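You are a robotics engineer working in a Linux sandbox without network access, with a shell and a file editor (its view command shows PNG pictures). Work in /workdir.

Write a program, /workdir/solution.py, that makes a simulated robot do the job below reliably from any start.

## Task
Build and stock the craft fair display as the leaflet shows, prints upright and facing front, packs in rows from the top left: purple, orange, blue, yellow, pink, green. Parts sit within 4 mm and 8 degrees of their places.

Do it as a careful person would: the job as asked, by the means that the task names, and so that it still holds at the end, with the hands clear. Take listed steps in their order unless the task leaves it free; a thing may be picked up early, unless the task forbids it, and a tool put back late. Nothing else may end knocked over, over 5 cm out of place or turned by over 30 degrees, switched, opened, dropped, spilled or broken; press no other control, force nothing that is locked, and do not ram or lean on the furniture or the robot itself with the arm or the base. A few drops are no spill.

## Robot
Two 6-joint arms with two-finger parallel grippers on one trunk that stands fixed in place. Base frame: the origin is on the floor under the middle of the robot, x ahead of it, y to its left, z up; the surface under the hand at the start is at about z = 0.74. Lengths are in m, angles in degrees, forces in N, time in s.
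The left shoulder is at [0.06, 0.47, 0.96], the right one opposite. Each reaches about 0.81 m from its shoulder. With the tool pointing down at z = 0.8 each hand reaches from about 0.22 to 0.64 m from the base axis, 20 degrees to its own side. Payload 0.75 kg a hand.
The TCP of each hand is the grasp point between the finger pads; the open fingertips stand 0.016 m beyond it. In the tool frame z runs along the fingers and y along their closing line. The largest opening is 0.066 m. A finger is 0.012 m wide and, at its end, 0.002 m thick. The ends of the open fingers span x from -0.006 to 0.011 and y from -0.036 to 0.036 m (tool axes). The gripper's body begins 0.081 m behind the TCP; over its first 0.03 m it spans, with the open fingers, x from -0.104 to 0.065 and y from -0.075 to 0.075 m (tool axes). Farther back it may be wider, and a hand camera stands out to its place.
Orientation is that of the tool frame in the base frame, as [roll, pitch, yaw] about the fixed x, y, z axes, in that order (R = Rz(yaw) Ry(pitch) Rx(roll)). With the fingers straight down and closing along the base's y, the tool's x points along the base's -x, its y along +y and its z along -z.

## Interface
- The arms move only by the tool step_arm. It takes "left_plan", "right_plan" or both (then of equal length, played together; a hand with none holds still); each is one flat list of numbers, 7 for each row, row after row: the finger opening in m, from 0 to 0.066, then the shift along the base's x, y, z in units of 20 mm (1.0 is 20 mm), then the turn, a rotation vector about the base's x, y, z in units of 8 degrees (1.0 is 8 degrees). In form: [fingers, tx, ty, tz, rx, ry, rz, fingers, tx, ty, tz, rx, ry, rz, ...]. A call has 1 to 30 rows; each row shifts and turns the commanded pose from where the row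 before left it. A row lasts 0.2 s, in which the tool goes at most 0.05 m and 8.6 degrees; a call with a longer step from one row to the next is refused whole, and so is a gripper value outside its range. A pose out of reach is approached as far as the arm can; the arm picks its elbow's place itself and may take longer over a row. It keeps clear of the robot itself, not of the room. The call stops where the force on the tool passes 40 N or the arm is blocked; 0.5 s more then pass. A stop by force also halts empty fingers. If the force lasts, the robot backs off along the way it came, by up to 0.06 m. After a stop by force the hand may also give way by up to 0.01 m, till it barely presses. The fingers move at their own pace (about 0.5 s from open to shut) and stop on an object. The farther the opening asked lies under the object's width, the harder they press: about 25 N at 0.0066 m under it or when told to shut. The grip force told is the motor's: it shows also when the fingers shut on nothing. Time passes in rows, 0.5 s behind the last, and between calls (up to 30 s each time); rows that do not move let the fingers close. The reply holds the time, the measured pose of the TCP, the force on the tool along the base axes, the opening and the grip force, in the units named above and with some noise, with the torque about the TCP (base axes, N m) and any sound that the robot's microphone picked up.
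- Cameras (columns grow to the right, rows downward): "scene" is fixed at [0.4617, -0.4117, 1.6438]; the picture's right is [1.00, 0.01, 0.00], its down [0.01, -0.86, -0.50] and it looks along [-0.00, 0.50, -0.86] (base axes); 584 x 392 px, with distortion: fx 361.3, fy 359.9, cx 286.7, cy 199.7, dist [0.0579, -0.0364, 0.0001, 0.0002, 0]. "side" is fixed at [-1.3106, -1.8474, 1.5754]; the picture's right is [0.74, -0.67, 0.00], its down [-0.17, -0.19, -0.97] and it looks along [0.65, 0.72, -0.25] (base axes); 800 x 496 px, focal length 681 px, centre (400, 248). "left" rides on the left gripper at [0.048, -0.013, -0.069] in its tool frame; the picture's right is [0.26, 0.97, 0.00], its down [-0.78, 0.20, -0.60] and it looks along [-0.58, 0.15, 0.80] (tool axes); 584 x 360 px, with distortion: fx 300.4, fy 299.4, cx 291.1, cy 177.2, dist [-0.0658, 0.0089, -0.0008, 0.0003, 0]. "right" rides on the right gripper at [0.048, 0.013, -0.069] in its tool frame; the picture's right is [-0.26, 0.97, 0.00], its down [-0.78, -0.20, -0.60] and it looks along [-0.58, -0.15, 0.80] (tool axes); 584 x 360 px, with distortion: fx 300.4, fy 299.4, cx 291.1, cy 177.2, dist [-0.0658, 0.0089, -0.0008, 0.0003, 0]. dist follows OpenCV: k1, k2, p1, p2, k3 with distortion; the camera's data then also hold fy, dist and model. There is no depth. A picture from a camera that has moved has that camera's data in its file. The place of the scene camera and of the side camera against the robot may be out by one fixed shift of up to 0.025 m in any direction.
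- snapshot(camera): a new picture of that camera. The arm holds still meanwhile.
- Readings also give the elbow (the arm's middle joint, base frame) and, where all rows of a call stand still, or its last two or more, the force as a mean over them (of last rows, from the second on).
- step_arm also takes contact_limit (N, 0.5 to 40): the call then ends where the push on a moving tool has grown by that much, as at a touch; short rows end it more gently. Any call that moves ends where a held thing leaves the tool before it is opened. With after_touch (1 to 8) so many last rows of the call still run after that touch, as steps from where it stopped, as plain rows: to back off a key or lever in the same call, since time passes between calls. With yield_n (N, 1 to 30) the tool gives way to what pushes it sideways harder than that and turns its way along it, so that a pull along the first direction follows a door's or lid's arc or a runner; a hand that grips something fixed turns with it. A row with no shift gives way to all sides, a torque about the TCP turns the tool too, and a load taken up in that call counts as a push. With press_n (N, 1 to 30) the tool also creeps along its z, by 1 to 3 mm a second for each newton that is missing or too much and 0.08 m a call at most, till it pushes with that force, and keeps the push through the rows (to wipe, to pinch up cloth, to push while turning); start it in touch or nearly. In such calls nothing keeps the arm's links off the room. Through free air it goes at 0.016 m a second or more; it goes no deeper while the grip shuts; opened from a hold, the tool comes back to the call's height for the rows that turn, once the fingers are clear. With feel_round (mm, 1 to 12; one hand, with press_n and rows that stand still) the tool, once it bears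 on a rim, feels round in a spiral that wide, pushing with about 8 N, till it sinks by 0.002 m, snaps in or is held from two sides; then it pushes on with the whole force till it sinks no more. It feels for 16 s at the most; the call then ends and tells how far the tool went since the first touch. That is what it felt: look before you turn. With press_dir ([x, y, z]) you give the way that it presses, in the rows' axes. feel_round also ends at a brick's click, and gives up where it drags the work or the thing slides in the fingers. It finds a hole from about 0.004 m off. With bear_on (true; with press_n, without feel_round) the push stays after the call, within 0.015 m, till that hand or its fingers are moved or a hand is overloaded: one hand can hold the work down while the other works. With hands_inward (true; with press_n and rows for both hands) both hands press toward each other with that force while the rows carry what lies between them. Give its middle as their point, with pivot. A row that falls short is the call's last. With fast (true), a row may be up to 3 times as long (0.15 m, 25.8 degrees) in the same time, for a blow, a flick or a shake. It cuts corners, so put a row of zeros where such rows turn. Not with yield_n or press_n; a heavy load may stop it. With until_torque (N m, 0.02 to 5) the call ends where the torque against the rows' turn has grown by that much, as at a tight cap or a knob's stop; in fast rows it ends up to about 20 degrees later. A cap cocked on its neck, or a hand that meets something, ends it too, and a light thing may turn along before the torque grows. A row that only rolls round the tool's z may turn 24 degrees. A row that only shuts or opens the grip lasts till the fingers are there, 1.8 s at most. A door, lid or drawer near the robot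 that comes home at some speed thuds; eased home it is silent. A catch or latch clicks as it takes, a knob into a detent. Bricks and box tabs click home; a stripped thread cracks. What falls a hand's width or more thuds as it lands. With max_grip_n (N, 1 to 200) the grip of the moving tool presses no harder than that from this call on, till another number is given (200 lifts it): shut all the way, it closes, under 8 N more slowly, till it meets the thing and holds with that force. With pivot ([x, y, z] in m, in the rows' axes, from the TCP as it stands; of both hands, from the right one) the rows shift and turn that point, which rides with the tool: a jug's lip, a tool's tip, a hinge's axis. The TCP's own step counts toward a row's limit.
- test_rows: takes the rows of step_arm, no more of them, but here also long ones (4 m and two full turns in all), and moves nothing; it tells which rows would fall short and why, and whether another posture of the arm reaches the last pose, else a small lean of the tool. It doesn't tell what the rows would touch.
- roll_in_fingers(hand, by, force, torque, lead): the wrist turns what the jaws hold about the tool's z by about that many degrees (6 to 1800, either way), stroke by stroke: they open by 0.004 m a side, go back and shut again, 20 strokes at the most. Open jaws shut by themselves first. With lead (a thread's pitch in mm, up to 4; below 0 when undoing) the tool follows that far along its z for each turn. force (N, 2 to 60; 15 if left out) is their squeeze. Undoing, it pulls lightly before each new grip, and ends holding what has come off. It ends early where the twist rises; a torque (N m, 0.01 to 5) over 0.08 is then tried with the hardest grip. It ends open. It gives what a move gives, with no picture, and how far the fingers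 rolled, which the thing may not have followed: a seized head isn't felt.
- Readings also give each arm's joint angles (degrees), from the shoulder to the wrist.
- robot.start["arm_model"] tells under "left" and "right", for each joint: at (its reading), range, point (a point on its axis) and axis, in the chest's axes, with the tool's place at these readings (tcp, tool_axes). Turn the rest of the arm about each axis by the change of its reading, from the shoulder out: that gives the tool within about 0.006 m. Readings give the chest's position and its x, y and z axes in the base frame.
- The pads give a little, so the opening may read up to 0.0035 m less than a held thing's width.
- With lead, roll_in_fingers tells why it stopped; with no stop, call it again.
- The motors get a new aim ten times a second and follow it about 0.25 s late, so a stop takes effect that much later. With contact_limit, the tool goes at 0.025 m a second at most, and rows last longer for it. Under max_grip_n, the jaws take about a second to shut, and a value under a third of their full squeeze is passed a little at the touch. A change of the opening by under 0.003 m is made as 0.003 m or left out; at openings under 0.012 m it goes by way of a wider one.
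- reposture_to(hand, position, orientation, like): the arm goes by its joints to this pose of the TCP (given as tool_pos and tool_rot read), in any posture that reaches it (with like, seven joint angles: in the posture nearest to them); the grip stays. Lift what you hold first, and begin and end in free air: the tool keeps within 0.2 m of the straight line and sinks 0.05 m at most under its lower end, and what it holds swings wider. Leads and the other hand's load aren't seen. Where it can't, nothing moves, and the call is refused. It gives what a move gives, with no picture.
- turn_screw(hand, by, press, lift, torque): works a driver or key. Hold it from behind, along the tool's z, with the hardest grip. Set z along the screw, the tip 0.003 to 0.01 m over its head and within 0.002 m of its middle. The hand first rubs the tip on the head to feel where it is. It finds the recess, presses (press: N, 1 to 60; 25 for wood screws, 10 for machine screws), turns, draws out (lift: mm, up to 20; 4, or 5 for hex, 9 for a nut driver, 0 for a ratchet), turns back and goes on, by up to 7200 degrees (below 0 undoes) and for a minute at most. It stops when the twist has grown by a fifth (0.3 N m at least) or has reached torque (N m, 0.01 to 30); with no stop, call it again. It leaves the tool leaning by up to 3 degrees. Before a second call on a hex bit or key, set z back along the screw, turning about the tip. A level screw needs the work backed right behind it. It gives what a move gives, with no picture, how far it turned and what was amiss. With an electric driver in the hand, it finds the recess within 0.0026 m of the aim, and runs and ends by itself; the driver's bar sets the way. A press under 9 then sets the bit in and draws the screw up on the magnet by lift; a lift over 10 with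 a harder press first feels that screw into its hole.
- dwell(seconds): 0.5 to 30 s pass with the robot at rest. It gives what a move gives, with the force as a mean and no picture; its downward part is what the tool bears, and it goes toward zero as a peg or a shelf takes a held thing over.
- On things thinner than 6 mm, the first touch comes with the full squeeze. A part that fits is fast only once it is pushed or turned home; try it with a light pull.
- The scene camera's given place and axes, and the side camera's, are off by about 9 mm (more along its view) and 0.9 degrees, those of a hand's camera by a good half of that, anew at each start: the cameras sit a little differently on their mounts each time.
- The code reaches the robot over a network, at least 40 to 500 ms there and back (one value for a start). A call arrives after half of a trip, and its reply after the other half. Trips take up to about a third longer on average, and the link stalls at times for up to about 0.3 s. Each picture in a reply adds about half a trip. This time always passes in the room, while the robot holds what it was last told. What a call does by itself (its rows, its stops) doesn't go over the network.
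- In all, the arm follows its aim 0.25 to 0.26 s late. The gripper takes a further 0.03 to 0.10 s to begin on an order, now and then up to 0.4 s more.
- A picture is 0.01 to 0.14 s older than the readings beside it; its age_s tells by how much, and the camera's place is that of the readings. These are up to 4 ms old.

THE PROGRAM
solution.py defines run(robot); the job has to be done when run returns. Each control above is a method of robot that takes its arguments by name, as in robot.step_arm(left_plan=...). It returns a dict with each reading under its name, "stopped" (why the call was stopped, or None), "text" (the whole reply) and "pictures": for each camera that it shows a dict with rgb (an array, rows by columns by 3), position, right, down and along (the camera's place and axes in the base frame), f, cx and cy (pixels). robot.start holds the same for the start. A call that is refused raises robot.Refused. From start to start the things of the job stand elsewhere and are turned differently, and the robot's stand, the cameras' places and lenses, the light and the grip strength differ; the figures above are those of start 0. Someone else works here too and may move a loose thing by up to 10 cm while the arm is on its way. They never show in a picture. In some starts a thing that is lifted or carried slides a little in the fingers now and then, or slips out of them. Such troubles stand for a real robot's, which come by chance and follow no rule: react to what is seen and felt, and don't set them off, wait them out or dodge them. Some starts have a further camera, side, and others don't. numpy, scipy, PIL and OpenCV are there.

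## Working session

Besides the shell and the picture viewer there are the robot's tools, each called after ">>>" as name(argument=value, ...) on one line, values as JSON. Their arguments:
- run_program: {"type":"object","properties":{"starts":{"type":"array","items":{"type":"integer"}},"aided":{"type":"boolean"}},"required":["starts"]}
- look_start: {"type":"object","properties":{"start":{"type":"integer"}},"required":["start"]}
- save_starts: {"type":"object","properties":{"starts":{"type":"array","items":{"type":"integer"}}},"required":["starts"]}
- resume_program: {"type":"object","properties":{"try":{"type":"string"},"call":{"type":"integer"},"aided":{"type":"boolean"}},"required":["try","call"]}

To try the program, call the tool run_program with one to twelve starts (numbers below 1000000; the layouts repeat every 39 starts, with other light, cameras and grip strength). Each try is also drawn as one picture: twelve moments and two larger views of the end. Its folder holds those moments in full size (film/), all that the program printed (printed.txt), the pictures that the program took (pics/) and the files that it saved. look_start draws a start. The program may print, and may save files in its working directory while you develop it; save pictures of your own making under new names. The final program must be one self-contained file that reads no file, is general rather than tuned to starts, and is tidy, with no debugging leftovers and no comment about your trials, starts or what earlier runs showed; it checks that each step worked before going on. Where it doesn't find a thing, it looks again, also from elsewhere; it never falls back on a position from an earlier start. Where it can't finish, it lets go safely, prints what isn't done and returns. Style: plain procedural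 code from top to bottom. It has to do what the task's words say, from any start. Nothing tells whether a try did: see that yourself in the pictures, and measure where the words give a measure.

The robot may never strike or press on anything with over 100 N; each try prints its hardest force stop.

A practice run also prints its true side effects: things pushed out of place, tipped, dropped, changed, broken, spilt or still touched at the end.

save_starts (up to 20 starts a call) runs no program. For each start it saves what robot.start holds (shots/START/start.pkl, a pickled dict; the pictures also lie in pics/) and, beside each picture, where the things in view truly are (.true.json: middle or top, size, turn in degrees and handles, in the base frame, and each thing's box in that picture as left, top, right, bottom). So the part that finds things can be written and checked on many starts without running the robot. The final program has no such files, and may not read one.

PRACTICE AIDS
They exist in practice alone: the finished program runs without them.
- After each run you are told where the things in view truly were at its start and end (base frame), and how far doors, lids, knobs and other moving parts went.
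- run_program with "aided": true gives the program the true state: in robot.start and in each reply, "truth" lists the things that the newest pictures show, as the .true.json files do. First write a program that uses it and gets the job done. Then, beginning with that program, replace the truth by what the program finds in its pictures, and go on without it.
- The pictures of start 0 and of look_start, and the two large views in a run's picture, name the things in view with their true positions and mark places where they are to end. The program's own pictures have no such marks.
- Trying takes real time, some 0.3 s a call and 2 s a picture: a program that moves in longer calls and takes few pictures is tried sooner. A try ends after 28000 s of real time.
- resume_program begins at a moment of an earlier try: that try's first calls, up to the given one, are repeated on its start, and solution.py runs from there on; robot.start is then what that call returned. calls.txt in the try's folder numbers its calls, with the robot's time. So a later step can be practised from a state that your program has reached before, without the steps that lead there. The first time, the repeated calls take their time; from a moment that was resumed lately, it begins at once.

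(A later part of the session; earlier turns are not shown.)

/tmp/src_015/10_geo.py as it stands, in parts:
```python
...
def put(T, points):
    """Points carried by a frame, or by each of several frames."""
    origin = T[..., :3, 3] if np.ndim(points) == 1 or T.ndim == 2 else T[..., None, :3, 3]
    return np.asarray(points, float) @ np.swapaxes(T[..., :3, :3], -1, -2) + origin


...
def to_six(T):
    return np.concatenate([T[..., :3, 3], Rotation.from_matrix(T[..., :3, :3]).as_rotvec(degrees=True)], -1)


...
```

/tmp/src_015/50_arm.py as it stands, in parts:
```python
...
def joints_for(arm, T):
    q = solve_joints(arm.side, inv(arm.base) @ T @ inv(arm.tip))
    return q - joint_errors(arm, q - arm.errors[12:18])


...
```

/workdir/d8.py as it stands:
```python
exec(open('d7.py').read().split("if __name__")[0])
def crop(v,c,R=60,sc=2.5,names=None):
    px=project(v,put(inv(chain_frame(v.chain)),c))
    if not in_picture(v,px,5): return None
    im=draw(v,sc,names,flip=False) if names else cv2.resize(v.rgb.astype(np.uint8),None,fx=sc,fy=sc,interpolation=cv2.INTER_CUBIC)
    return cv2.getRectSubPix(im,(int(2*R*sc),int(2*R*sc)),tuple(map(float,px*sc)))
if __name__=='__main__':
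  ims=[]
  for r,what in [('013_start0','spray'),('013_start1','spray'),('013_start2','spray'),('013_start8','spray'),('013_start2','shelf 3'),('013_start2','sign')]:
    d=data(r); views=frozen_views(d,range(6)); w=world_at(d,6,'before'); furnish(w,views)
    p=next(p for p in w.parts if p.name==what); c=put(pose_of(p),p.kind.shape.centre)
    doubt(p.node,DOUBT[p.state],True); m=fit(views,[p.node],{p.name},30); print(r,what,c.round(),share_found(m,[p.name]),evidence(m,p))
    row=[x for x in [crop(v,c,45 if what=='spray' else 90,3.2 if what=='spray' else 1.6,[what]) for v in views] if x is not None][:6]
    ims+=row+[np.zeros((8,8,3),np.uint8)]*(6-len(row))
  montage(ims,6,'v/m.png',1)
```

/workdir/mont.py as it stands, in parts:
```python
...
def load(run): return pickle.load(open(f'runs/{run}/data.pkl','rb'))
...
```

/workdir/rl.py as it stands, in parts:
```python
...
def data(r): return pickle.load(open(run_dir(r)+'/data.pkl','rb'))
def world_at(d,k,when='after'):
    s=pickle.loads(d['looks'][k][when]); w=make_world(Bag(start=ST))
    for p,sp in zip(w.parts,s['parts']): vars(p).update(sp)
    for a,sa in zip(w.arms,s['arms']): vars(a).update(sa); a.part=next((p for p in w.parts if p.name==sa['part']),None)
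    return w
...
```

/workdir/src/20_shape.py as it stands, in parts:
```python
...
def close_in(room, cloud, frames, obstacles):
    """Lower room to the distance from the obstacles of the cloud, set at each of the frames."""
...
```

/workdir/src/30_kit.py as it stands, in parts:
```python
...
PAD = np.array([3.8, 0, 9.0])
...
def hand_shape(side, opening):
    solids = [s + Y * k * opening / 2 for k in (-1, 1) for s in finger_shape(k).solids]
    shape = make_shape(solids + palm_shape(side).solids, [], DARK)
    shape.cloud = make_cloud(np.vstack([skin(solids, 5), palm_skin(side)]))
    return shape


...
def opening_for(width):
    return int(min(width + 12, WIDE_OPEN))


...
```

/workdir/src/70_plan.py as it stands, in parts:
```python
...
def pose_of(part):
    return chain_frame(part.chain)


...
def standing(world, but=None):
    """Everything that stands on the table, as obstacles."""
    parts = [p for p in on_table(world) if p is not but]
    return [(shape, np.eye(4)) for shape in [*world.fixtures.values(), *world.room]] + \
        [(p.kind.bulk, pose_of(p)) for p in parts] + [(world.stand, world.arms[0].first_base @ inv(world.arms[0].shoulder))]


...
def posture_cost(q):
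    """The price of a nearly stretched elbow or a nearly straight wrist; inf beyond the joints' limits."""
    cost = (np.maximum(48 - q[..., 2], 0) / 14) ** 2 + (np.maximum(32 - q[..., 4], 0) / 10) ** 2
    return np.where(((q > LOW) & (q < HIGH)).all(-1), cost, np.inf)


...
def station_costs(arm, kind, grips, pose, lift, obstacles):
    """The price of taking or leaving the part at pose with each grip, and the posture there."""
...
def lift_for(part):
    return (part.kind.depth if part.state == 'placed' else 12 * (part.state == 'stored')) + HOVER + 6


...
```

```bash
cd /workdir && sed -n '/DO_JOB bottom/,/TAKE_STOCK/p' runs/016_start23/log.txt | cut -c1-220 | grep -v "^left\|^right" | head -30; echo ......;  sed -n '/DO_JOB middle/,/TAKE_STOCK/p' runs/016_start23/log.txt | cut -c1-220 | grep -v "^left\|^right" | head -24
```

```text
 139.2 DO_JOB bottom shelf real 388
 139.2 PICK_UP shelf 1 left cost 5.0 w20 p[ 0  0 15] a[ 0. -0. -1.] c[ 0. -1.  0.] real 388
 145.9     play n80 l 25 at [-60.1 316.5  71.5] miss [-0.2  0.4 -2.5] dq [-0.08  0.2   0.3   0.08 -0.65 -0.26] w 65.9 F [ 1.9 -0.1  1.3]
 145.9   look#26 n81 0.3s known 0.99/93 l [ 0.2  0.3  0.  -0.   0.  -0. ]
 145.9        shelf 1 loose 1.00/171 at [-60.5 311.6   0.9  -0.5   0.8   0. ] moved [-0.3 -0.4  1.  -0.6  0.7  0. ] [  0. -44. -44. -44.]
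 145.9        shelf 2 loose 0.90/165 at [-128.1  345.1    0.2   -0.2    0.1   17.2] moved [-0.   0.2  0.1 -0.2  0.4  0.1]
 147.9     play n82 l 3 at [-59.  314.2  50.8] miss [ 0.7 -1.7 -1.1] dq [ 0.22  0.21 -0.09  0.03 -0.3   0.01] w 31.9 F [-4.9  2.   2.2]
 149.5     play n83 l 4 at [-60.5 315.6  24.8] miss [-0.3 -0.1 -0.1] dq [ 0.03 -0.05  0.12 -0.01 -0.13  0.1 ] w 31.9 F [0.9 0.1 2.7]
 150.9     play n84 l 2 at [-60.5 315.7  24.6] miss [-0.   0.1 -0.2] dq [-0.18  0.03  0.    0.49 -0.01 -0.66] w 19.0 F [1.  0.1 3.9]
 152.5     play n85 l 4 at [-60.8 317.2  49.6] miss [-0.3  1.6  1. ] dq [-0.26 -0.2   0.09  0.11  0.18 -0.  ] w 19.0 F [ 0.1 -0.1 -4.5]
 152.5 PUT_IN left w20 p[ 0  0 15] a[ 0.   -0.01 -1.  ] c[ 0.   -1.    0.01] real 410
 152.5   SHORT left 1.8
 157.9   STOPPED stopped in row 20 (left hand): the held thing left the tool; the commanded pose is now the measured one clock: 157.9
 157.9     play n86 l 32 at [-60.9 317.3 151.4] miss [  4.  313.9  61.7] dq [-34.27 -35.11  47.32   1.26 -11.09 -34.27] w 0.0 F [-3.1  0.4 -0.2]
 157.9     play n86 r 33 at [ -25.3 -177.2  115.6] miss [ 0.8 -0.8  1. ] dq [-0.07  0.01 -0.23 -0.15  0.28 -0.36] w 66.0 F [2.1 1.4 0. ]
 157.9 SETBACK in put_in the shelf 1 has slipped out
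 157.9 SETBACK in do_job the shelf 1 has slipped out
 157.9 GET_CLEAR  real 420
 157.9 TAKE_STOCK
 164.1 DO_JOB bottom shelf real 442
 164.1 PICK_UP shelf 1 left cost 4.3 w20 p[ 0  0 15] a[ 0. -0. -1.] c[ 0. -1.  0.] real 442
 173.2     play n93 l 12 at [-60.8 315.3  78.7] miss [ 2.9 -0.9  2.6] dq [-0.01 -0.12 -0.47  0.08  0.14 -0.27] w 66.0 F [ 6.2 -1.  -1.7]
 173.2   look#31 n94 0.3s known 0.99/106 l [ 0.1  0.2 -0.3 -0.   0.   0. ]
 173.2        shelf 1 loose 0.97/112 at [-64.8 312.3   1.7  -0.8   1.    0.3] moved [ 0.2 -0.5 -0.5 -1.  -0.1  0. ] [  0. -44. -44. -44.]
 173.2        shelf 2 loose 0.89/167 at [-127.9  344.9    0.6   -0.2    0.1   17.2] moved [ 0.7 -0.1 -0.3 -0.6 -1.3  0.1]
 175.5     play n95 l 4 at [-64.3 316.   52.4] miss [-0.4 -0.8 -0.2] dq [ 0.14  0.04 -0.   -0.03  0.02  0.1 ] w 32.0 F [ 1.7 -0.7  1.7]
 177.1     play n96 l 4 at [-63.4 316.1  25.5] miss [ 1.  -0.3 -0.2] dq [ 0.02  0.14 -0.22 -0.01  0.03  0.02] w 32.0 F [1.9 0.4 3.2]
 178.5     play n97 l 2 at [-64.2 316.2  24.5] miss [-0.8  0.2 -0.9] dq [-0.03 -0.02  0.32  0.12 -0.41 -0.14] w 19.0 F [2.9 0.1 6.7]
 180.1     play n98 l 4 at [-65.1 317.5  48. ] miss [-0.9  1.3 -0.5] dq [-0.2  -0.05  0.25  0.12 -0.14  0.04] w 19.0 F [-1.2  0.5 -5.1]
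 180.1 PUT_IN left w20 p[ 0  0 14] a[ 0. -0. -1.] c[ 0. -1.  0.] real 469
......
 197.7 DO_JOB middle shelf real 522
 197.7 PICK_UP shelf 2 left cost 6.5 w20 p[ 0  0 15] a[ 0.   -0.26 -0.97] c[ 0.   -0.97  0.26] real 523
 203.7     play n112 l 19 at [-137.1  359.3   70.2] miss [-3.9 -3.9 -1.3] dq [ 0.76 -0.52  1.29  0.95 -1.39  0.25] w 66.0 F [ 5.1  0.  -2. ]
 203.7   look#35 n113 0.3s known 1.00/112 l [ 0.1  0.2  0.2 -0.  -0.   0. ]
 203.7        shelf 2 loose 1.00/205 at [-128.3  344.8    1.    -0.8    0.4   17.1] moved [-0.4  0.1  0.4 -0.5  0.3 -0.1] [  0. -44. -44. -44.]
 205.7     play n114 l 3 at [-133.8  357.7   47.6] miss [-1.9 -0.2 -2. ] dq [-0.03  0.21  0.36  0.56 -0.34 -0.41] w 32.0 F [-3.9 -0.5  3.1]
 207.2     play n115 l 4 at [-129.4  350.8   22.6] miss [ 0.6 -0.1 -1. ] dq [-0.15  0.33 -0.18  0.5   0.12 -0.79] w 32.0 F [-3.1  0.5  3.3]
 208.6     play n116 l 2 at [-128.4  350.6   22.4] miss [ 1.  -0.2 -0.2] dq [ 0.07  0.1  -0.13  0.03 -0.12  0.14] w 19.0 F [-2.4  1.3  1.1]
 210.2     play n117 l 4 at [-128.5  350.3   47.2] miss [-0.1 -0.3  0.8] dq [ 0.05 -0.19  0.09  0.03 -0.01 -0.02] w 20.2 F [-0.2  0.6 -5.1]
 210.2 PUT_IN left w20 p[ 0 -1 14] a[ 0.   -0.26 -0.97] c[ 0.   -0.97  0.26] real 544
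 211.6   STOPPED stopped in row 1 (left hand): the held thing left the tool; the commanded pose is now the measured one clock: 211.6
 211.6     play n118 l 17 at [-128.3  350.4   50.3] miss [-101.7  345.5  -61.3] dq [-39.27 -31.62  72.05  17.25 -32.41 -42.98] w 0.0 F [-0.7 -0.4 -0.3]
 211.6     play n118 r 23 at [  -3.1 -167.1  107.8] miss [-0.3  0.1 11.7] dq [  2.07  -1.72   0.56  -8.15  -0.43 -19.15] w 66.0 F [3.9 2.2 0.9]
 211.6 SETBACK in put_in the shelf 2 has slipped out
 211.6 SETBACK in do_job the shelf 2 has slipped out
 211.6 GET_CLEAR  real 546
 211.6 TAKE_STOCK
 221.8 DO_JOB middle shelf real 568
 221.8 PICK_UP shelf 2 left cost 6.7 w20 p[ 0  0 15] a[ 0.    0.26 -0.97] c[0.   0.97 0.26] real 569
 230.2     play n127 l 28 at [-117.8  330.    72.6] miss [5.8 3.3 1.4] dq [-0.11  0.55 -1.02 -1.57  0.78  1.13] w 66.0 F [1.  0.  2.1]
 230.2   look#41 n128 0.3s known 0.98/98 l [-0.6 -0.1 -0.1  0.1 -0.  -0.1]
 230.2        shelf 2 loose 1.00/198 at [-129.4  345.     1.     0.7   -0.3   18.6] moved [-0.1  0.4  0.8  0.7 -0.1  0. ] [  0. -44. -44. -44.]
 232.4     play n129 l 4 at [-124.9  333.2   51.4] miss [0.5 1.2 1.7] dq [ 0.14 -0.17 -0.05 -0.69  0.4   0.27] w 32.0 F [ 1.8 -1.2  2.3]
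 234.0     play n130 l 4 at [-127.5  338.6   24.3] miss [ 0.1 -0.4  0.6] dq [ 0.13 -0.08 -0.02 -0.11  0.11  0.16] w 32.0 F [ 1.4 -0.5  2.7]
```

```bash
cd /workdir && cat rl.py; ls runs/016_start21 runs/016_start21/film; python rl.py 016_start21 '[16,18,21,24]' 2 1.2
```

```text
# helpers for logged runs
exec(open('/workdir/dev.py').read()); exec(src('10','20','30','40','50','60','70','8','90'))
import os
if os.path.exists('/tmp/kinds.pkl') and os.path.getmtime('/tmp/kinds.pkl')>os.path.getmtime('/workdir/src/30_kit.py'): K=pickle.load(open('/tmp/kinds.pkl','rb'))
else: K=part_kinds(); pickle.dump(K,open('/tmp/kinds.pkl','wb'))
part_kinds=lambda:K
ST=pickle.load(open('/workdir/shots/0/start.pkl','rb'))
def run_dir(r): return sorted(glob.glob(f'/workdir/runs/{r}*'))[0]
def data(r): return pickle.load(open(run_dir(r)+'/data.pkl','rb'))
def world_at(d,k,when='after'):
    s=pickle.loads(d['looks'][k][when]); w=make_world(Bag(start=ST))
    for p,sp in zip(w.parts,s['parts']): vars(p).update(sp)
    for a,sa in zip(w.arms,s['arms']): vars(a).update(sa); a.part=next((p for p in w.parts if p.name==sa['part']),None)
    return w
def pic_view(d,i,w):
    n,name,png,lens,q,width=d['pics'][i]; arm=w.arms[name=='right']
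    v=Bag(rgb=cv2.imdecode(png,cv2.IMREAD_COLOR).astype(np.float32),lens=lens,chain=[arm.node,arm.mount],arm=arm,q=q,width=width); v.items=table_items(w)+arm_items(w,arm); return v
def look_views(d,k,when='after'):
    w=world_at(d,k,when); return w,[pic_view(d,i,w) for i in d['looks'][k]['pics']]
if __name__=='__main__' and sys.argv[0].endswith('rl.py'):
    d=data(sys.argv[1]); ims=[];lab=[]
    for k in eval(sys.argv[2]):
        w,vs=look_views(d,k,sys.argv[5] if len(sys.argv)>5 else 'after')
        for v in vs: ims.append(draw(v,float(sys.argv[4]) if len(sys.argv)>4 else 1.3)); lab.append(f'{k} {v.arm.name}')
    montage(ims,int(sys.argv[3]),'/workdir/v/m.png',1,lab)
runs/016_start21:
calls.txt
data.pkl
film
film.png
log.txt
pics
printed.txt
solution.py

runs/016_start21/film:
00_0s.png
01_11s.png
02_38s.png
03_81s.png
04_109s.png
05_148s.png
06_180s.png
07_230s.png
08_284s.png
09_338s.png
10_379s.png
11_477s.png
```

View /workdir/v/m.png

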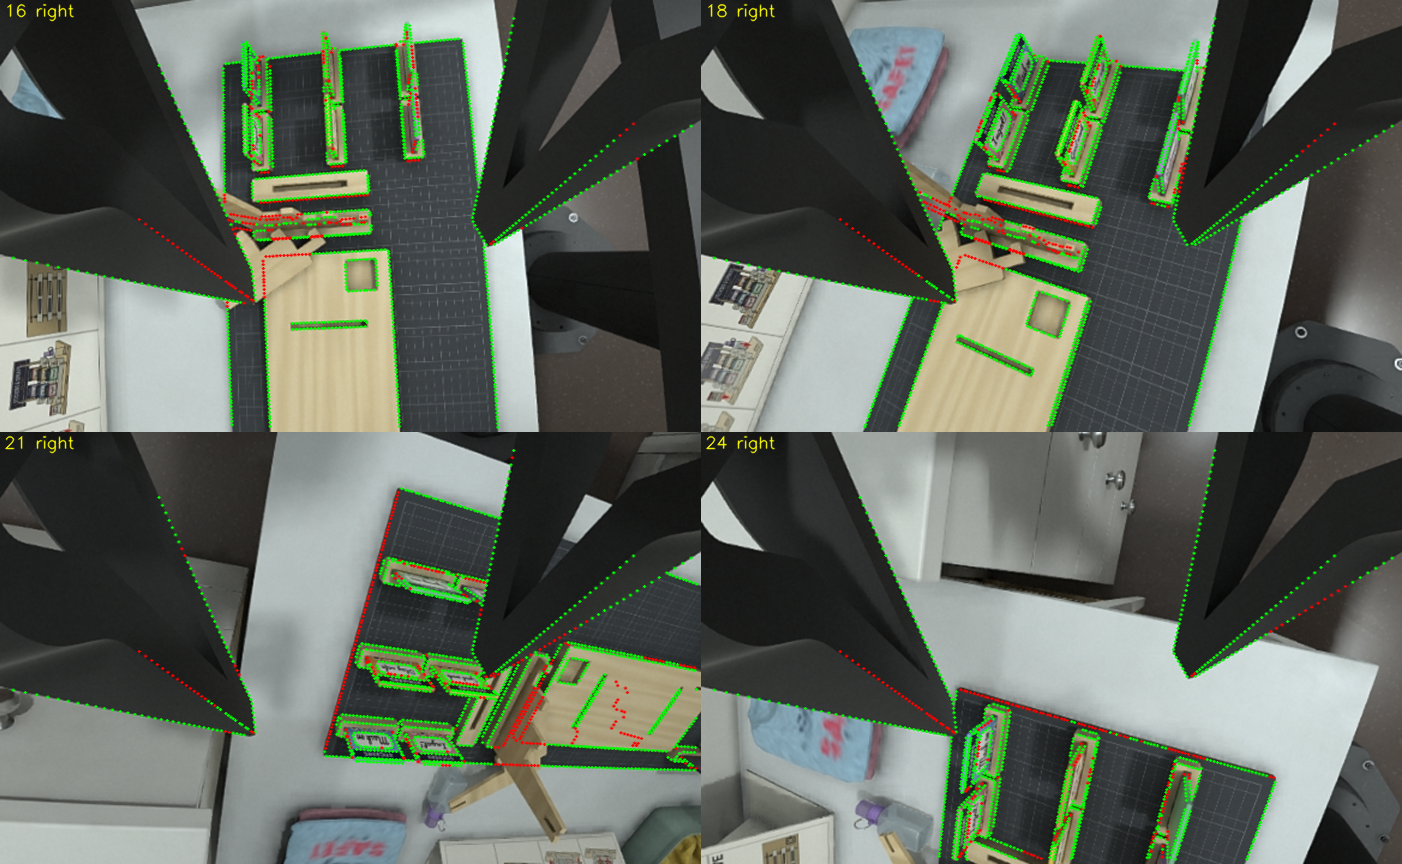

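```bash
cd /workdir && for s in 23 27 38 33; do echo == $s; grep -v "play n" runs/016_start$s/log.txt | grep "stock\| loose \[\|placed \[" | cut -c1-150 | tail -9; done; cat > d20.py <<'EOF'
exec(open('rl.py').read())
d=data(sys.argv[1]); w=world_at(d,len(d['looks'])-1); name=sys.argv[2]
p=next(p for p in w.parts if p.name==name); print(p.state, to_six(pose_of(p)).round(1))
for arm in w.arms:
    g=p.kind.grips; T=pose_of(p)@g.T; q=joints_for(arm,T); pc=posture_cost(q)
    c,_=station_costs(arm,p.kind,g,pose_of(p),lift_for(p),standing(w,p))
    c0,_=station_costs(arm,p.kind,g,pose_of(p),lift_for(p),standing(w,p)[:3])
    print(arm.name,'reach',np.isfinite(pc).sum(),'table only',np.isfinite(c0).sum(),c0.min().round(1),'all',np.isfinite(c).sum(),c.min().round(1))
    for k in np.argsort(c0)[:5]:
        if np.isfinite(c0[k]):
            obs=standing(w,p); rooms=[]
            for o in obs:
                r=np.full(1,30.0); close_in(r,hand_shape(arm.side,opening_for(g.width[k])).cloud,T[k:k+1],[o]); rooms.append(r[0])
            print('  ',put(g.T[k],PAD).round(),T[k,:3,2].round(2),q[k].round(),c0[k].round(1),c[k].round(1),'room',np.min(rooms).round(1),np.argmin(rooms))
EOF
export OMP_NUM_THREADS=1; python d20.py 016_start23 'shelf 3'; python d20.py 016_start38 'shelf 3'; python d20.py 016_start33 spray
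```

```text
== 23
 315.9   stock 3s []
 315.9         shelf 3 loose [134.1 290.2  -0.5] [17.4  2.2  7. ]
 315.9         spray loose [ -65.9 -303.1   -0.3] [ 0.1 -0.1 91.5]
 327.9   stock 3s []
 327.9         shelf 3 loose [134.1 290.2  -0.5] [17.4  2.2  7. ]
 327.9         spray loose [ -66.1 -302.8    0.3] [-0.   0.1 92.4]
 339.6   stock 3s []
 339.6         shelf 3 loose [134.1 290.2  -0.5] [17.4  2.2  7. ]
 339.6         spray loose [ -65.9 -303.    -0.1] [-0.   0.1 91.3]
== 27
 601.1   stock 3s []
 601.1         shelf 3 loose [-67.4  39.6  42.2] [ 178.7   -1.9 -179.4]
 601.1         spray loose [-168.1 -312.    -0.7] [-0.1 -0.  31.5]
 623.1   stock 3s []
 623.1         shelf 3 loose [-67.4  39.6  42.2] [ 178.7   -1.9 -179.4]
 623.1         spray loose [-168.  -312.2   -0.3] [-0.2 -0.1 32.3]
 641.0   stock 2s []
 641.0         shelf 3 loose [-67.4  39.6  42.2] [ 178.7   -1.9 -179.4]
 641.0         spray loose [-168.4 -312.    -0.7] [-0.1 -0.1 31.5]
== 38
 307.3   stock 3s []
 307.3         shelf 3 loose [  -0.5 -180.4   14.5] [179.6   0.3  90. ]
 307.3         spray loose [-118.1 -232.8   -1.1] [ 0.1  0.1 10.4]
 316.5   stock 2s []
 316.5         shelf 3 loose [  -2.5 -180.2   15.9] [-179.5    0.7   89.8]
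 316.5         spray loose [-118.  -233.3   -1.4] [-0.   0.1 10.3]
 326.9   stock 2s []
 326.9         shelf 3 loose [  -3.6 -180.4   14.6] [-179.5    0.3   89.9]
 326.9         spray loose [-118.  -233.2   -0.4] [ 0.2 -0.2  9.9]
== 33
 545.0   stock 4s []
 545.0         spray loose [120.1 -54.6  -0.4] [-0.1 -0.3 89.2]
 558.1   stock 4s []
 558.1         spray loose [120.3 -54.7  -0.8] [ 0.3 -0.4 88.4]
 572.1   stock 3s []
 572.1         spray loose [120.2 -54.6  -0. ] [-0.2 -0.1 89.1]
 582.8   stock 3s []
 582.8         shelf 2 placed [-49.8  -0.8  22.4] [ 9.   0.2 -0. ]
 582.8         spray loose [120.  -54.8  -0. ] [-0.1 -0.1 88.9]
loose [134.1 290.2  -0.5   1.1  17.5   7.2]
left reach 90 table only 0 inf all 0 inf
right reach 0 table only 0 inf all 0 inf
loose [  -2.5 -180.2   15.9  126.4 -126.9   -0.2]
left reach 0 table only 0 inf all 0 inf
right reach 344 table only 0 inf all 0 inf
loose [120.2 -54.6  -0.    0.1  -0.3  89.1]
left reach 68 table only 51 1.4 all 0 inf
   [ 0.  0. 93.] [ 0.17 -0.68 -0.71] [ 29.  50.  64.  52.  42. 104.] 1.4 inf room -2.6 17
   [ 0.  0. 93.] [ 0.21 -0.84 -0.5 ] [26. 50. 73. 84. 41. 73.] 1.4 inf room -2.5 17
   [ 0.  0. 93.] [ 0.12 -0.48 -0.87] [ 32.  54.  48.  27.  57. 128.] 1.4 inf room -2.0 17
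   [ 0.  0. 38.] [ 0.71 -0.01 -0.71] [ 48.  56.  62. -50.  41. -96.] 1.4 inf room -2.9 25
   [ 0.  0. 93.] [-0.01 -0.7  -0.71] [27. 57. 49. 50. 59. 97.] 1.5 inf room -0.0 28
right reach 14 table only 14 1.5 all 0 inf
   [ 0.  0. 93.] [ 0.24  0.83 -0.5 ] [ 38.  64.  46.  62.  37. 100.] 1.5 inf room -2.8 18
   [ 0.  0. 93.] [ 0.36  0.61 -0.7 ] [ 43.  63.  39.  17.  38. 152.] 2.0 inf room -3.0 18
   [ 0.  0. 93.] [ 0.62  0.35 -0.7 ] [  51.   64.   37.  -27.   41. -145.] 2.3 inf room -2.6 18
   [ 0.  0. 93.] [ 0.51  0.49 -0.7 ] [47. 62. 39. -5. 36.  4.] 3.1 inf room -2.9 18
   [ 0.  0. 93.] [ 0.45  0.75 -0.5 ] [ 42.  58.  58.  67.  18. 102.] 3.3 inf room -3.0 18
```

```bash
cd /workdir && export OMP_NUM_THREADS=1; grep -v "play n" runs/016_start38/log.txt | sed -n 1,32p | cut -c1-130; python rl.py 016_start38 '[0,2,4,6,8,10]' 2 1.2
```

```text
  12.0   look#0 n9 0.2s known 0.83/377 l [  7.4  13.2 -10.5   3.2   0.8  -0.5]
  12.0   look#1 n10 0.4s known 0.89/791 r [  4.3  -2.  -14.   -0.2   3.7   2.2]
  16.9   look#2 n12 0.3s known 0.84/482 l [-0.7  0.6 -0.5  0.  -0.1 -0.1]
  16.9   look#3 n13 0.3s known 0.92/618 r [ 1.4 -0.3 -1.5 -0.   0.3  0.1]
  21.7   look#4 n15 0.2s known 0.85/306 l [ 0.3 -0.4 -0.6  0.1 -0.1 -0. ]
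  21.7   look#5 n16 0.3s known 0.87/781 r [-1.1 -1.6  0.1  0.4 -0.   0.1]
  28.3   look#6 n18 0.3s known 0.91/839 r [ 0.   0.3  1.4  0.2 -0.2  0.1]
  28.3 TAKE_STOCK
  40.8   look#7 n20 0.1s known 0.87/261 l [-0.1  0.2  0.3  0.  -0.2  0.1]
  40.8   look#8 n21 0.2s known 0.94/389 r [-0.6  0.4 -0.1 -0.1 -0.  -0.1]
  44.5   look#9 n23 0.1s known 0.89/215 l [0.1 0.4 0.  0.1 0.1 0. ]
  50.0   look#10 n25 0.1s known 0.90/324 l [-0.4 -0.   0.5  0.  -0.1 -0. ]
  61.5   look#11 n27 0.1s known 0.84/206 l [ 0.3  0.2  0.4 -0.1  0.1 -0.1]
  61.5   look#12 n28 0.2s known 0.87/579 r [ 0.2  0.4  0.1  0.  -0.  -0. ]
  61.5   stock 29s [('pack 1', 'stored', 'purple'), ('pack 2', 'stored', 'green'), ('pack 3', 'stored', 'yellow'), ('pack 4', 'sto
  61.5         shelf 1 loose [-128.9  334.9    0.5] [  0.2  -0.1 141.9]
  61.5         shelf 2 loose [-173.3  114.9    0.2] [ -0.6   0.1 174.2]
  61.5         spray loose [-118.  -232.9   -0. ] [ 0.1  0.  10.9]
  61.5 DO_JOB left side real 205
  61.5 PICK_UP side 2 right cost 15.8 w6 p[10  0 66] a[ 0.  0. -1.] c[-1.  0. -0.] real 205
  75.2   look#13 n30 0.5s known 0.91/746 r [ 0.5  0.6 -0.5 -0.  -0.1 -0.2]
  75.2        side 2 stored 0.85/78 at [  14.9 -252.9    3.1   -0.1    0.1   -0. ] moved [ 0.   0.1 -0.1 -0.1  0.  -0.1]
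  75.2        spray loose 0.00/0 at [-118.  -232.9   -0.    -0.     0.1   10.9] moved [0. 0. 0. 0. 0. 0.]
  83.7 HAND_OVER w6 p[-26   0  42] a[ 0.87  0.   -0.5 ] c[-0.5   0.   -0.87] at [-33. -48.  97.  23. -16. -17.] real 241
  83.7   SHORT right 2.8
  93.9   look#14 n38 0.4s known 0.93/641 l [-0.7  1.   0.5 -0.1  0.3  0.1] r [ 0.9  0.1 -0.3 -0.1  0.  -0.1]
  93.9        side 2 held 0.87/198 at [-31.9 -49.4  96.4  23.  -16.9 -16.7] moved [ 0.3  0.1 -0.8  0.  -0.2  0. ] slip [-1.  -0.  
 103.8 PUT_IN left w6 p[-26   0  43] a[ 0.87  0.   -0.5 ] c[-0.5   0.   -0.87] real 283
 103.8   SHORT left 5.1
 115.8   look#15 n47 0.6s known 0.92/466 r [-0.  -0.9  0.5 -0.  -0.1 -0.1] l [ 0.2 -0.1 -0.2 -0.   0.3  0.1]
 115.8        side 2 held 0.82/323 at [-2.  83.2 43.6  0.2  0.8 -0.5] moved [-1.6  0.  -0.6  0.2  0.5 -0.1] slip [ 1.4  0.1 -0.6  
 123.2   look#16 n53 0.5s known 0.89/441 r [ 0.2 -1.3  0.9  0.  -0.   0. ] l [ 0.   0.  -0.1  0.1  0.2 -0. ]
```

View /workdir/v/m.png

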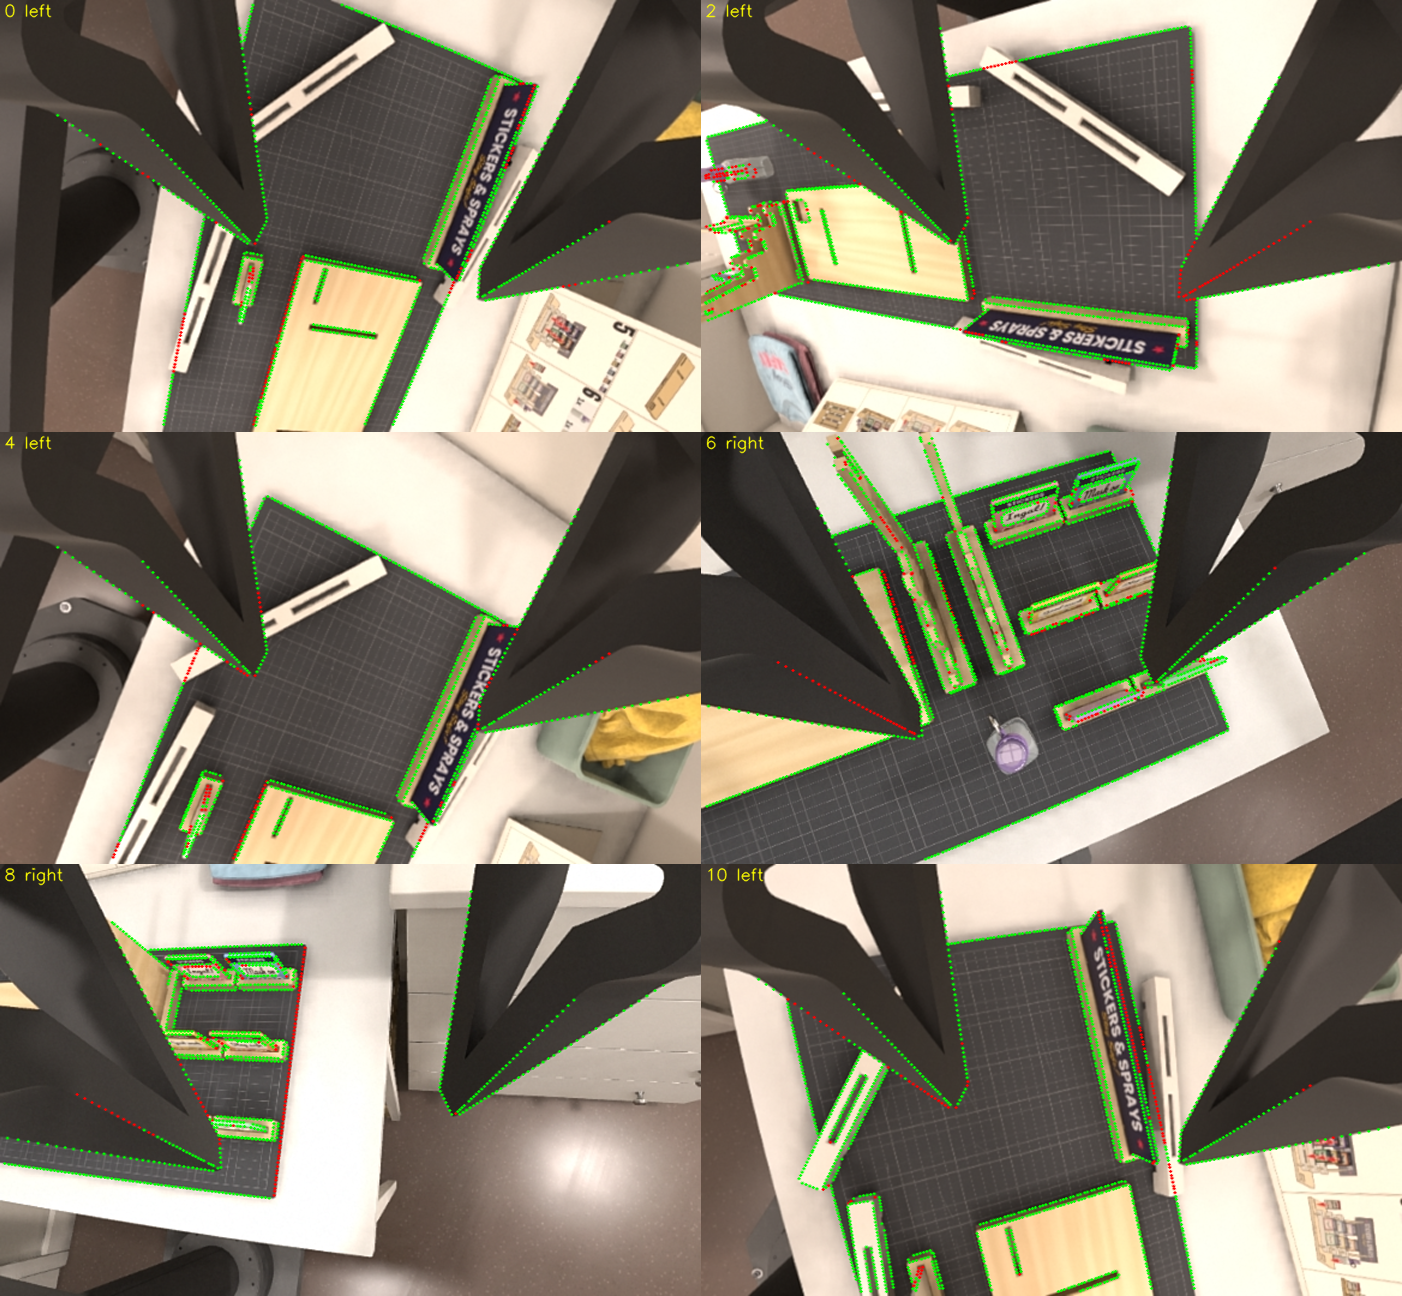

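```bash
cd /workdir && cat > lay.py <<'EOF'
import json,glob,numpy as np
def layout(s):
    things={}
    for f in glob.glob(f'/workdir/shots/{s}/**/*.true.json',recursive=True):
        j=json.load(open(f)); j=j if isinstance(j,list) else j.get('things',j)
        for t in j:
            m=t.get('middle') or t.get('top'); things[(t['name'],tuple(np.round(m,3)))]=t
    base=[np.array(k[1]) for k in things if k[0]=='display base'][0]*1000; base[2]=748
    return base,[(k[0],np.array(k[1])*1000-base,t) for k,t in things.items() if 'shelf' in k[0] or 'spray' in k[0]]
if __name__=='__main__':
    for s in range(39):
        base,L=layout(s)
        print(s,base[:2].astype(int),' '.join('%s(%d,%d,%d|%d)'%(n[-5:-3],*p,[v for k,v in t.items() if 'turn' in k][0]) for n,p,t in sorted(L,key=lambda l:(l[0],l[1][0]))))
EOF
python lay.py
```

```text
Traceback (most recent call last):
  File "/workdir/lay.py", line 12, in <module>
    base,L=layout(s)
           ~~~~~~^^^
  File "/workdir/lay.py", line 7, in layout
    m=t.get('middle') or t.get('top'); things[(t['name'],tuple(np.round(m,3)))]=t
                                                               ~~~~~~~~^^^^^
TypeError: unsupported operand type(s) for *: 'NoneType' and 'float'
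```

```bash
cd /workdir && python - <<'EOF'
import json,glob
f=glob.glob('/workdir/shots/0/**/*.true.json',recursive=True)[0]; j=json.load(open(f)); print(type(j), (j if isinstance(j,list) else j['things'])[0])
EOF
grep -n "true" d11.py | head -5; cat d11.py
```

```text
<class 'dict'> {'name': 'stepped side', 'centre': [0.511, -0.099, 0.831], 'size': [0.006, 0.141, 0.161], 'yaw': -90.0, 'tilt': 0, 'foot_top_z': [0.751, 0.912], 'box': [448, 239, 463, 280]}
exec(open('d10.py').read().split("if __name__=='__main__':\n  ims=[]\n  for r in sys")[0])
for r in sys.argv[1:]:
    r=os.path.basename(r); d=data(r); s=int(r.split('start')[1]); views=first_views(d); w=make_world(Bag(start=ST)); jobs=make_jobs()
    for a,b in zip(w.arms,world_at(d,3).arms): a.first_base=b.first_base
    _try=try_pose; seen=[]
    def try_pose(*a,**k):
        o=_try(*a,**k); seen.append((a[2].sort,round(max(o[0],-99)),o[1])); return o
    t=time.time(); review(w,jobs,views); t1=time.time(); find_parts(w,views,jobs); t2=time.time(); tell_colours(w,views); try_pose=_try
    print(r,len(views),'views %.1f s'%(t2-t1),[p.colour for p in w.parts if p.sort=='pack']==['purple','green','yellow','orange','pink','blue'],min(colour_votes(views,p).max().round(2).item() for p in w.parts if p.sort=='pack'),*[[e if ok else -abs(e) for e,ok in sorted([(e,int(ok)) for n,e,ok in seen if n==k])[::-1][:7]] for k in ('shelf','spray')])
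    tr=things_of(s); out=[]
    for p in w.parts:
        if p.state=='missing': out+=['MISSING '+p.name]
        elif p.state=='loose':
            c=put(pose_of(p),p.kind.bulk.centre); n,tc,yaw,tilt=min(tr,key=lambda t:length(t[1]-c)); R=pose_of(p)[:3,:3]
            y=np.degrees(np.arctan2(R[1,0],R[0,0])) if p.sort=='spray' else np.degrees(np.arctan2(R[1,1],R[0,1])); per=360 if p.sort=='spray' else 180
            out+=['%s %.1f y%.0f t%.0f/%s'%(p.sort,length(c-tc),(y-yaw+per/2)%per-per/2,np.degrees(np.arccos(R[2,2])),tilt)]
    print('     ',' | '.join(out))
```

```bash
cd /workdir && cat d10.py | head -30; grep -n "def things_of" -A10 *.py | head -14; cat > lay.py <<'EOF'
import json,glob,numpy as np
def layout(s):
    things={}
    for f in glob.glob(f'/workdir/shots/{s}/**/*.true.json',recursive=True):
        for t in json.load(open(f))['things']: things[(t['name'],tuple(t['centre']))]=t
    base=[np.array(k[1]) for k in things if k[0]=='display base'][0]*1000; base[2]=748
    return base,[(k[0],np.array(k[1])*1000-base,t) for k,t in things.items() if 'shelf' in k[0] or 'spray' in k[0]]
if __name__=='__main__':
    for s in range(39):
        base,L=layout(s)
        print(s,base[:2].astype(int),' '.join('%s(%d,%d|%d%s)'%(n[-5:-3],*p[:2],t['yaw'],' t%d'%t['tilt'] if t['tilt'] else '') for n,p,t in sorted(L,key=lambda l:(l[0],l[1][0]))))
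EOF
python lay.py
```

```text
exec(open('d8.py').read().split("if __name__=='__main__':\n  ims")[0])
def base_of(s):
    for f in glob.glob(f'/workdir/shots/{s%39}/pics/*.true.json'):
        t=json.load(open(f)); t=t if isinstance(t,list) else t.get('things',t)
        for x in t:
            if x['name']=='display base': return np.array(x['centre'])*1000-[0,0,7]
def things_of(s):
    out={}
    for f in glob.glob(f'/workdir/shots/{s%39}/pics/*.true.json'):
        t=json.load(open(f)); t=t if isinstance(t,list) else t.get('things',t)
        for x in t: out[x['name'],tuple(x['centre'])]=x
    return truth_parts(list(out.values()),base_of(s))
def first_views(d):
    return frozen_views(d,[k for k,l in enumerate(d['looks']) if not l['parts'] and all(not m['parts'] for m in d['looks'][:k])])
if __name__=='__main__':
  ims=[]
  for r in sys.argv[1:]:
    d=data(r); views=first_views(d); w=make_world(Bag(start=ST)); s=int(r.split('start')[1])
    for a,b in zip(w.arms,world_at(d,3).arms): a.first_base=b.first_base
    n,c,yaw,tilt=[t for t in things_of(s) if 'spray' in t[0]][0]
    p=next(p for p in w.parts if p.name=='spray'); T=frame(c*[1,1,0]-Z*.8,turn(Z,yaw))@frame((-7.7,0,0))
    furnish(w,views); [survey_view(v) for v in views]
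    G=spray_guesses(w,views,p.kind,np.eye(4),2); print(r,T[:3,3],yaw,[g[:3,3] for g in G[::16]])
    e,ok,T2,_=try_pose(w,views,p,T); p.state='loose'; furnish(w,views); m=fit(views,[p.node],{p.name},0); print(e,ok,to_six(inv(T)@T2),share_found(m,['spray']))
    row=[x for x in [crop(v,put(T2,50*Z),45,3,['spray']) for v in views] if x is not None][:6]
    ims+=row+[np.zeros((8,8,3),np.uint8)]*(6-len(row))
  montage(ims,6,'v/m.png',1)
d10.py:7:def things_of(s):
d10.py-8-    out={}
d10.py-9-    for f in glob.glob(f'/workdir/shots/{s%39}/pics/*.true.json'):
d10.py-10-        t=json.load(open(f)); t=t if isinstance(t,list) else t.get('things',t)
d10.py-11-        for x in t: out[x['name'],tuple(x['centre'])]=x
d10.py-12-    return truth_parts(list(out.values()),base_of(s))
d10.py-13-def first_views(d):
d10.py-14-    return frozen_views(d,[k for k,l in enumerate(d['looks']) if not l['parts'] and all(not m['parts'] for m in d['looks'][:k])])
d10.py-15-if __name__=='__main__':
d10.py-16-  ims=[]
d10.py-17-  for r in sys.argv[1:]:
0 [495 106] sp(-188,83|-157) sh(-163,290|-97) sh(-60,312|-90) sh(112,250|90)
1 [495  56] sp(-151,-270|93) sh(-115,314|-88) sh(-60,312|-90) sh(-5,310|-92)
2 [495  56] sp(-141,-6|-18) sh(-170,214|-95) sh(-115,314|-88) sh(-26,411|-103)
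3 [495  56] sp(-178,-141|-83) sh(-154,326|113) sh(-60,312|-90) sh(-5,310|-92)
4 [495  56] sp(-138,-166|-170) sh(-146,315|75) sh(50,355|90) sh(128,388|-95)
5 [495  56] sp(-186,-396|142) sh(-164,369|103) sh(-60,312|-90) sh(36,334|-88)
6 [445 156] sp(125,-137|-24) sh(-60,312|-90) sh(31,394|78) sh(154,379|-90 t90)
7 [495 106] sp(-186,-356|152) sh(-164,160|-85) sh(23,373|-93) sh(125,346|-88)
8 [495  56] sp(-170,-406|17) sh(-174,306|-91) sh(-115,314|-88) sh(3,297|-57)
9 [495  56] sp(-178,-332|-115) sh(-158,317|65) sh(-69,377|89) sh(153,269|90 t90)
10 [495 106] sp(-171,-28|-134) sh(-184,366|-80) sh(-60,312|-90) sh(-5,310|-92)
11 [495  56] sp(-171,-182|-109) sh(-174,82|-81) sh(-169,367|55) sh(39,373|88)
12 [495  56] sp(-178,-385|50) sh(-162,316|-85) sh(-60,312|-90) sh(49,342|-89)
13 [495  56] sp(120,-140|-124) sh(-162,319|60) sh(-47,323|-91) sh(-5,310|-92)
14 [495  56] sp(-176,-407|-158) sh(-170,309|-85) sh(-115,314|-88) sh(-5,310|-92)
15 [545  56] sp(-155,-146|-62) sh(-115,314|-88) sh(-60,312|-90) sh(-5,310|-92)
16 [495  56] sp(-175,-3|82) sh(-155,309|-77) sh(-60,312|-90) sh(37,368|102)
17 [545  56] sp(121,-328|121) sh(-150,304|101) sh(-24,400|98) sh(37,388|-89)
18 [495  56] sp(-170,-371|44) sh(-170,350|-90) sh(-115,314|-88) sh(-58,368|-96)
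19 [495 106] sp(-157,-43|-65) sh(-131,368|100) sh(-61,360|88) sh(-5,310|-92)
20 [495  56] sp(133,-213|44) sh(-151,278|-112) sh(-60,312|-90) sh(-5,310|-92)
21 [545  56] sp(195,-241|0 t90) sh(-163,297|83) sh(-60,312|-90) sh(27,367|-73)
22 [495  56] sp(-181,-306|75) sh(-137,362|77) sh(-60,312|-90) sh(-5,310|-92)
23 [495  56] sp(-66,-295|92) sh(-128,345|-73) sh(-60,312|-90) sh(135,312|97 t18)
24 [495  56] sp(-177,-176|71) sh(-165,311|106) sh(33,298|-102) sh(127,386|88)
25 [445  56] sp(-63,-329|51) sh(-135,369|-106) sh(-60,312|-90) sh(-5,310|-92)
26 [545  56] sp(-179,-330|97) sh(-140,365|111) sh(-60,312|-90) sh(-23,382|89)
27 [495  56] sp(-162,-308|32) sh(-181,169|-85) sh(-115,314|-88) sh(136,271|-100 t14)
28 [445 106] sp(-145,-122|-19) sh(-104,261|91) sh(-60,312|-90) sh(-5,310|-92)
29 [495 106] sp(-161,-203|18) sh(-157,283|-120) sh(5,362|-118) sh(128,143|-97)
30 [495  56] sp(-168,-124|20) sh(-169,144|89) sh(-60,312|-90) sh(-2,294|-98)
31 [495  56] sp(-97,-252|178) sh(-172,315|-121) sh(-60,312|-90) sh(-5,310|-92)
32 [545  56] sp(-144,27|20) sh(-115,314|-88) sh(-60,312|-90) sh(2,301|86)
33 [445 106] sp(120,-47|90) sh(-162,214|94) sh(-112,284|-88) sh(37,355|101)
34 [545  56] sp(-73,-298|-78) sh(-179,377|67) sh(-60,312|-90) sh(-10,364|93)
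35 [495  56] sp(-168,-2|60) sh(-127,352|85) sh(-60,312|-90) sh(-13,298|85)
36 [495  56] sp(37,-323|1) sh(-138,366|-114) sh(-60,312|-90) sh(-5,310|-92)
37 [495  56] sp(-115,-43|98) sh(-179,371|-99) sh(-52,366|91) sh(26,303|82)
38 [495  56] sp(-111,-231|11) sh(-173,115|84) sh(-129,335|-128) sh(136,257|79 t14)
```

```bash
cd /workdir && export OMP_NUM_THREADS=1; sed -n 1,25p d8.py | cut -c1-260; python d11.py runs/016_start{23,27,38,21,33,9}
```

```text
exec(open('d7.py').read().split("if __name__")[0])
def crop(v,c,R=60,sc=2.5,names=None):
    px=project(v,put(inv(chain_frame(v.chain)),c))
    if not in_picture(v,px,5): return None
    im=draw(v,sc,names,flip=False) if names else cv2.resize(v.rgb.astype(np.uint8),None,fx=sc,fy=sc,interpolation=cv2.INTER_CUBIC)
    return cv2.getRectSubPix(im,(int(2*R*sc),int(2*R*sc)),tuple(map(float,px*sc)))
if __name__=='__main__':
  ims=[]
  for r,what in [('013_start0','spray'),('013_start1','spray'),('013_start2','spray'),('013_start8','spray'),('013_start2','shelf 3'),('013_start2','sign')]:
    d=data(r); views=frozen_views(d,range(6)); w=world_at(d,6,'before'); furnish(w,views)
    p=next(p for p in w.parts if p.name==what); c=put(pose_of(p),p.kind.shape.centre)
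    doubt(p.node,DOUBT[p.state],True); m=fit(views,[p.node],{p.name},30); print(r,what,c.round(),share_found(m,[p.name]),evidence(m,p))
    row=[x for x in [crop(v,c,45 if what=='spray' else 90,3.2 if what=='spray' else 1.6,[what]) for v in views] if x is not None][:6]
    ims+=row+[np.zeros((8,8,3),np.uint8)]*(6-len(row))
  montage(ims,6,'v/m.png',1)
016_start23 17 views 11.6 s True 0.62 [828, 714, 499, 436, 403, 398, 357] [123, 121, 120, 80, 79, 78, 75]
      shelf 0.2 y0 t0/0 | shelf 0.1 y0 t0/0 | MISSING shelf 3 | spray 0.3 y-1 t0/0
016_start27 16 views 11.8 s True 0.68 [679, 430, 360, 300, 230, -162, 157] [82, 78, 77, 43, -40, -39, 38]
      shelf 0.3 y0 t1/0 | shelf 0.2 y-0 t0/0 | MISSING shelf 3 | spray 0.8 y-1 t0/0
016_start38 13 views 10.8 s True 0.68 [510, 332, 315, 214, 209, 166, 132] [129, 129, 123, 119, 86, 84, 75]
      shelf 0.5 y-0 t0/0 | shelf 0.4 y0 t2/0 | MISSING shelf 3 | spray 1.1 y-1 t0/0
016_start21 14 views 15.4 s True 0.64 [607, 513, 471, 344, 332, 320, 289] [-37, -51, -61, -64, -68, -68, -70]
      shelf 0.7 y-0 t0/0 | shelf 0.4 y0 t1/0 | shelf 0.4 y0 t1/0 | MISSING spray
016_start33 8 views 8.8 s True 0.67 [372, 322, 236, 234, 230, 223, 198] [53, 52, 45, 44, 44, 44, 42]
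      shelf 0.4 y0 t0/0 | shelf 1.8 y-0 t1/0 | shelf 0.8 y-0 t2/0 | spray 0.4 y2 t0/0
016_start9 6 views 8.0 s True 0.68 [193, 168, 110, 110, 109, 102, 84] [41, 41, 38, 22, -22, 21, -18]
      shelf 0.3 y-0 t1/0 | shelf 2.0 y-1 t0/0 | shelf 0.5 y-0 t88/90 | spray 1.3 y-0 t1/0
```

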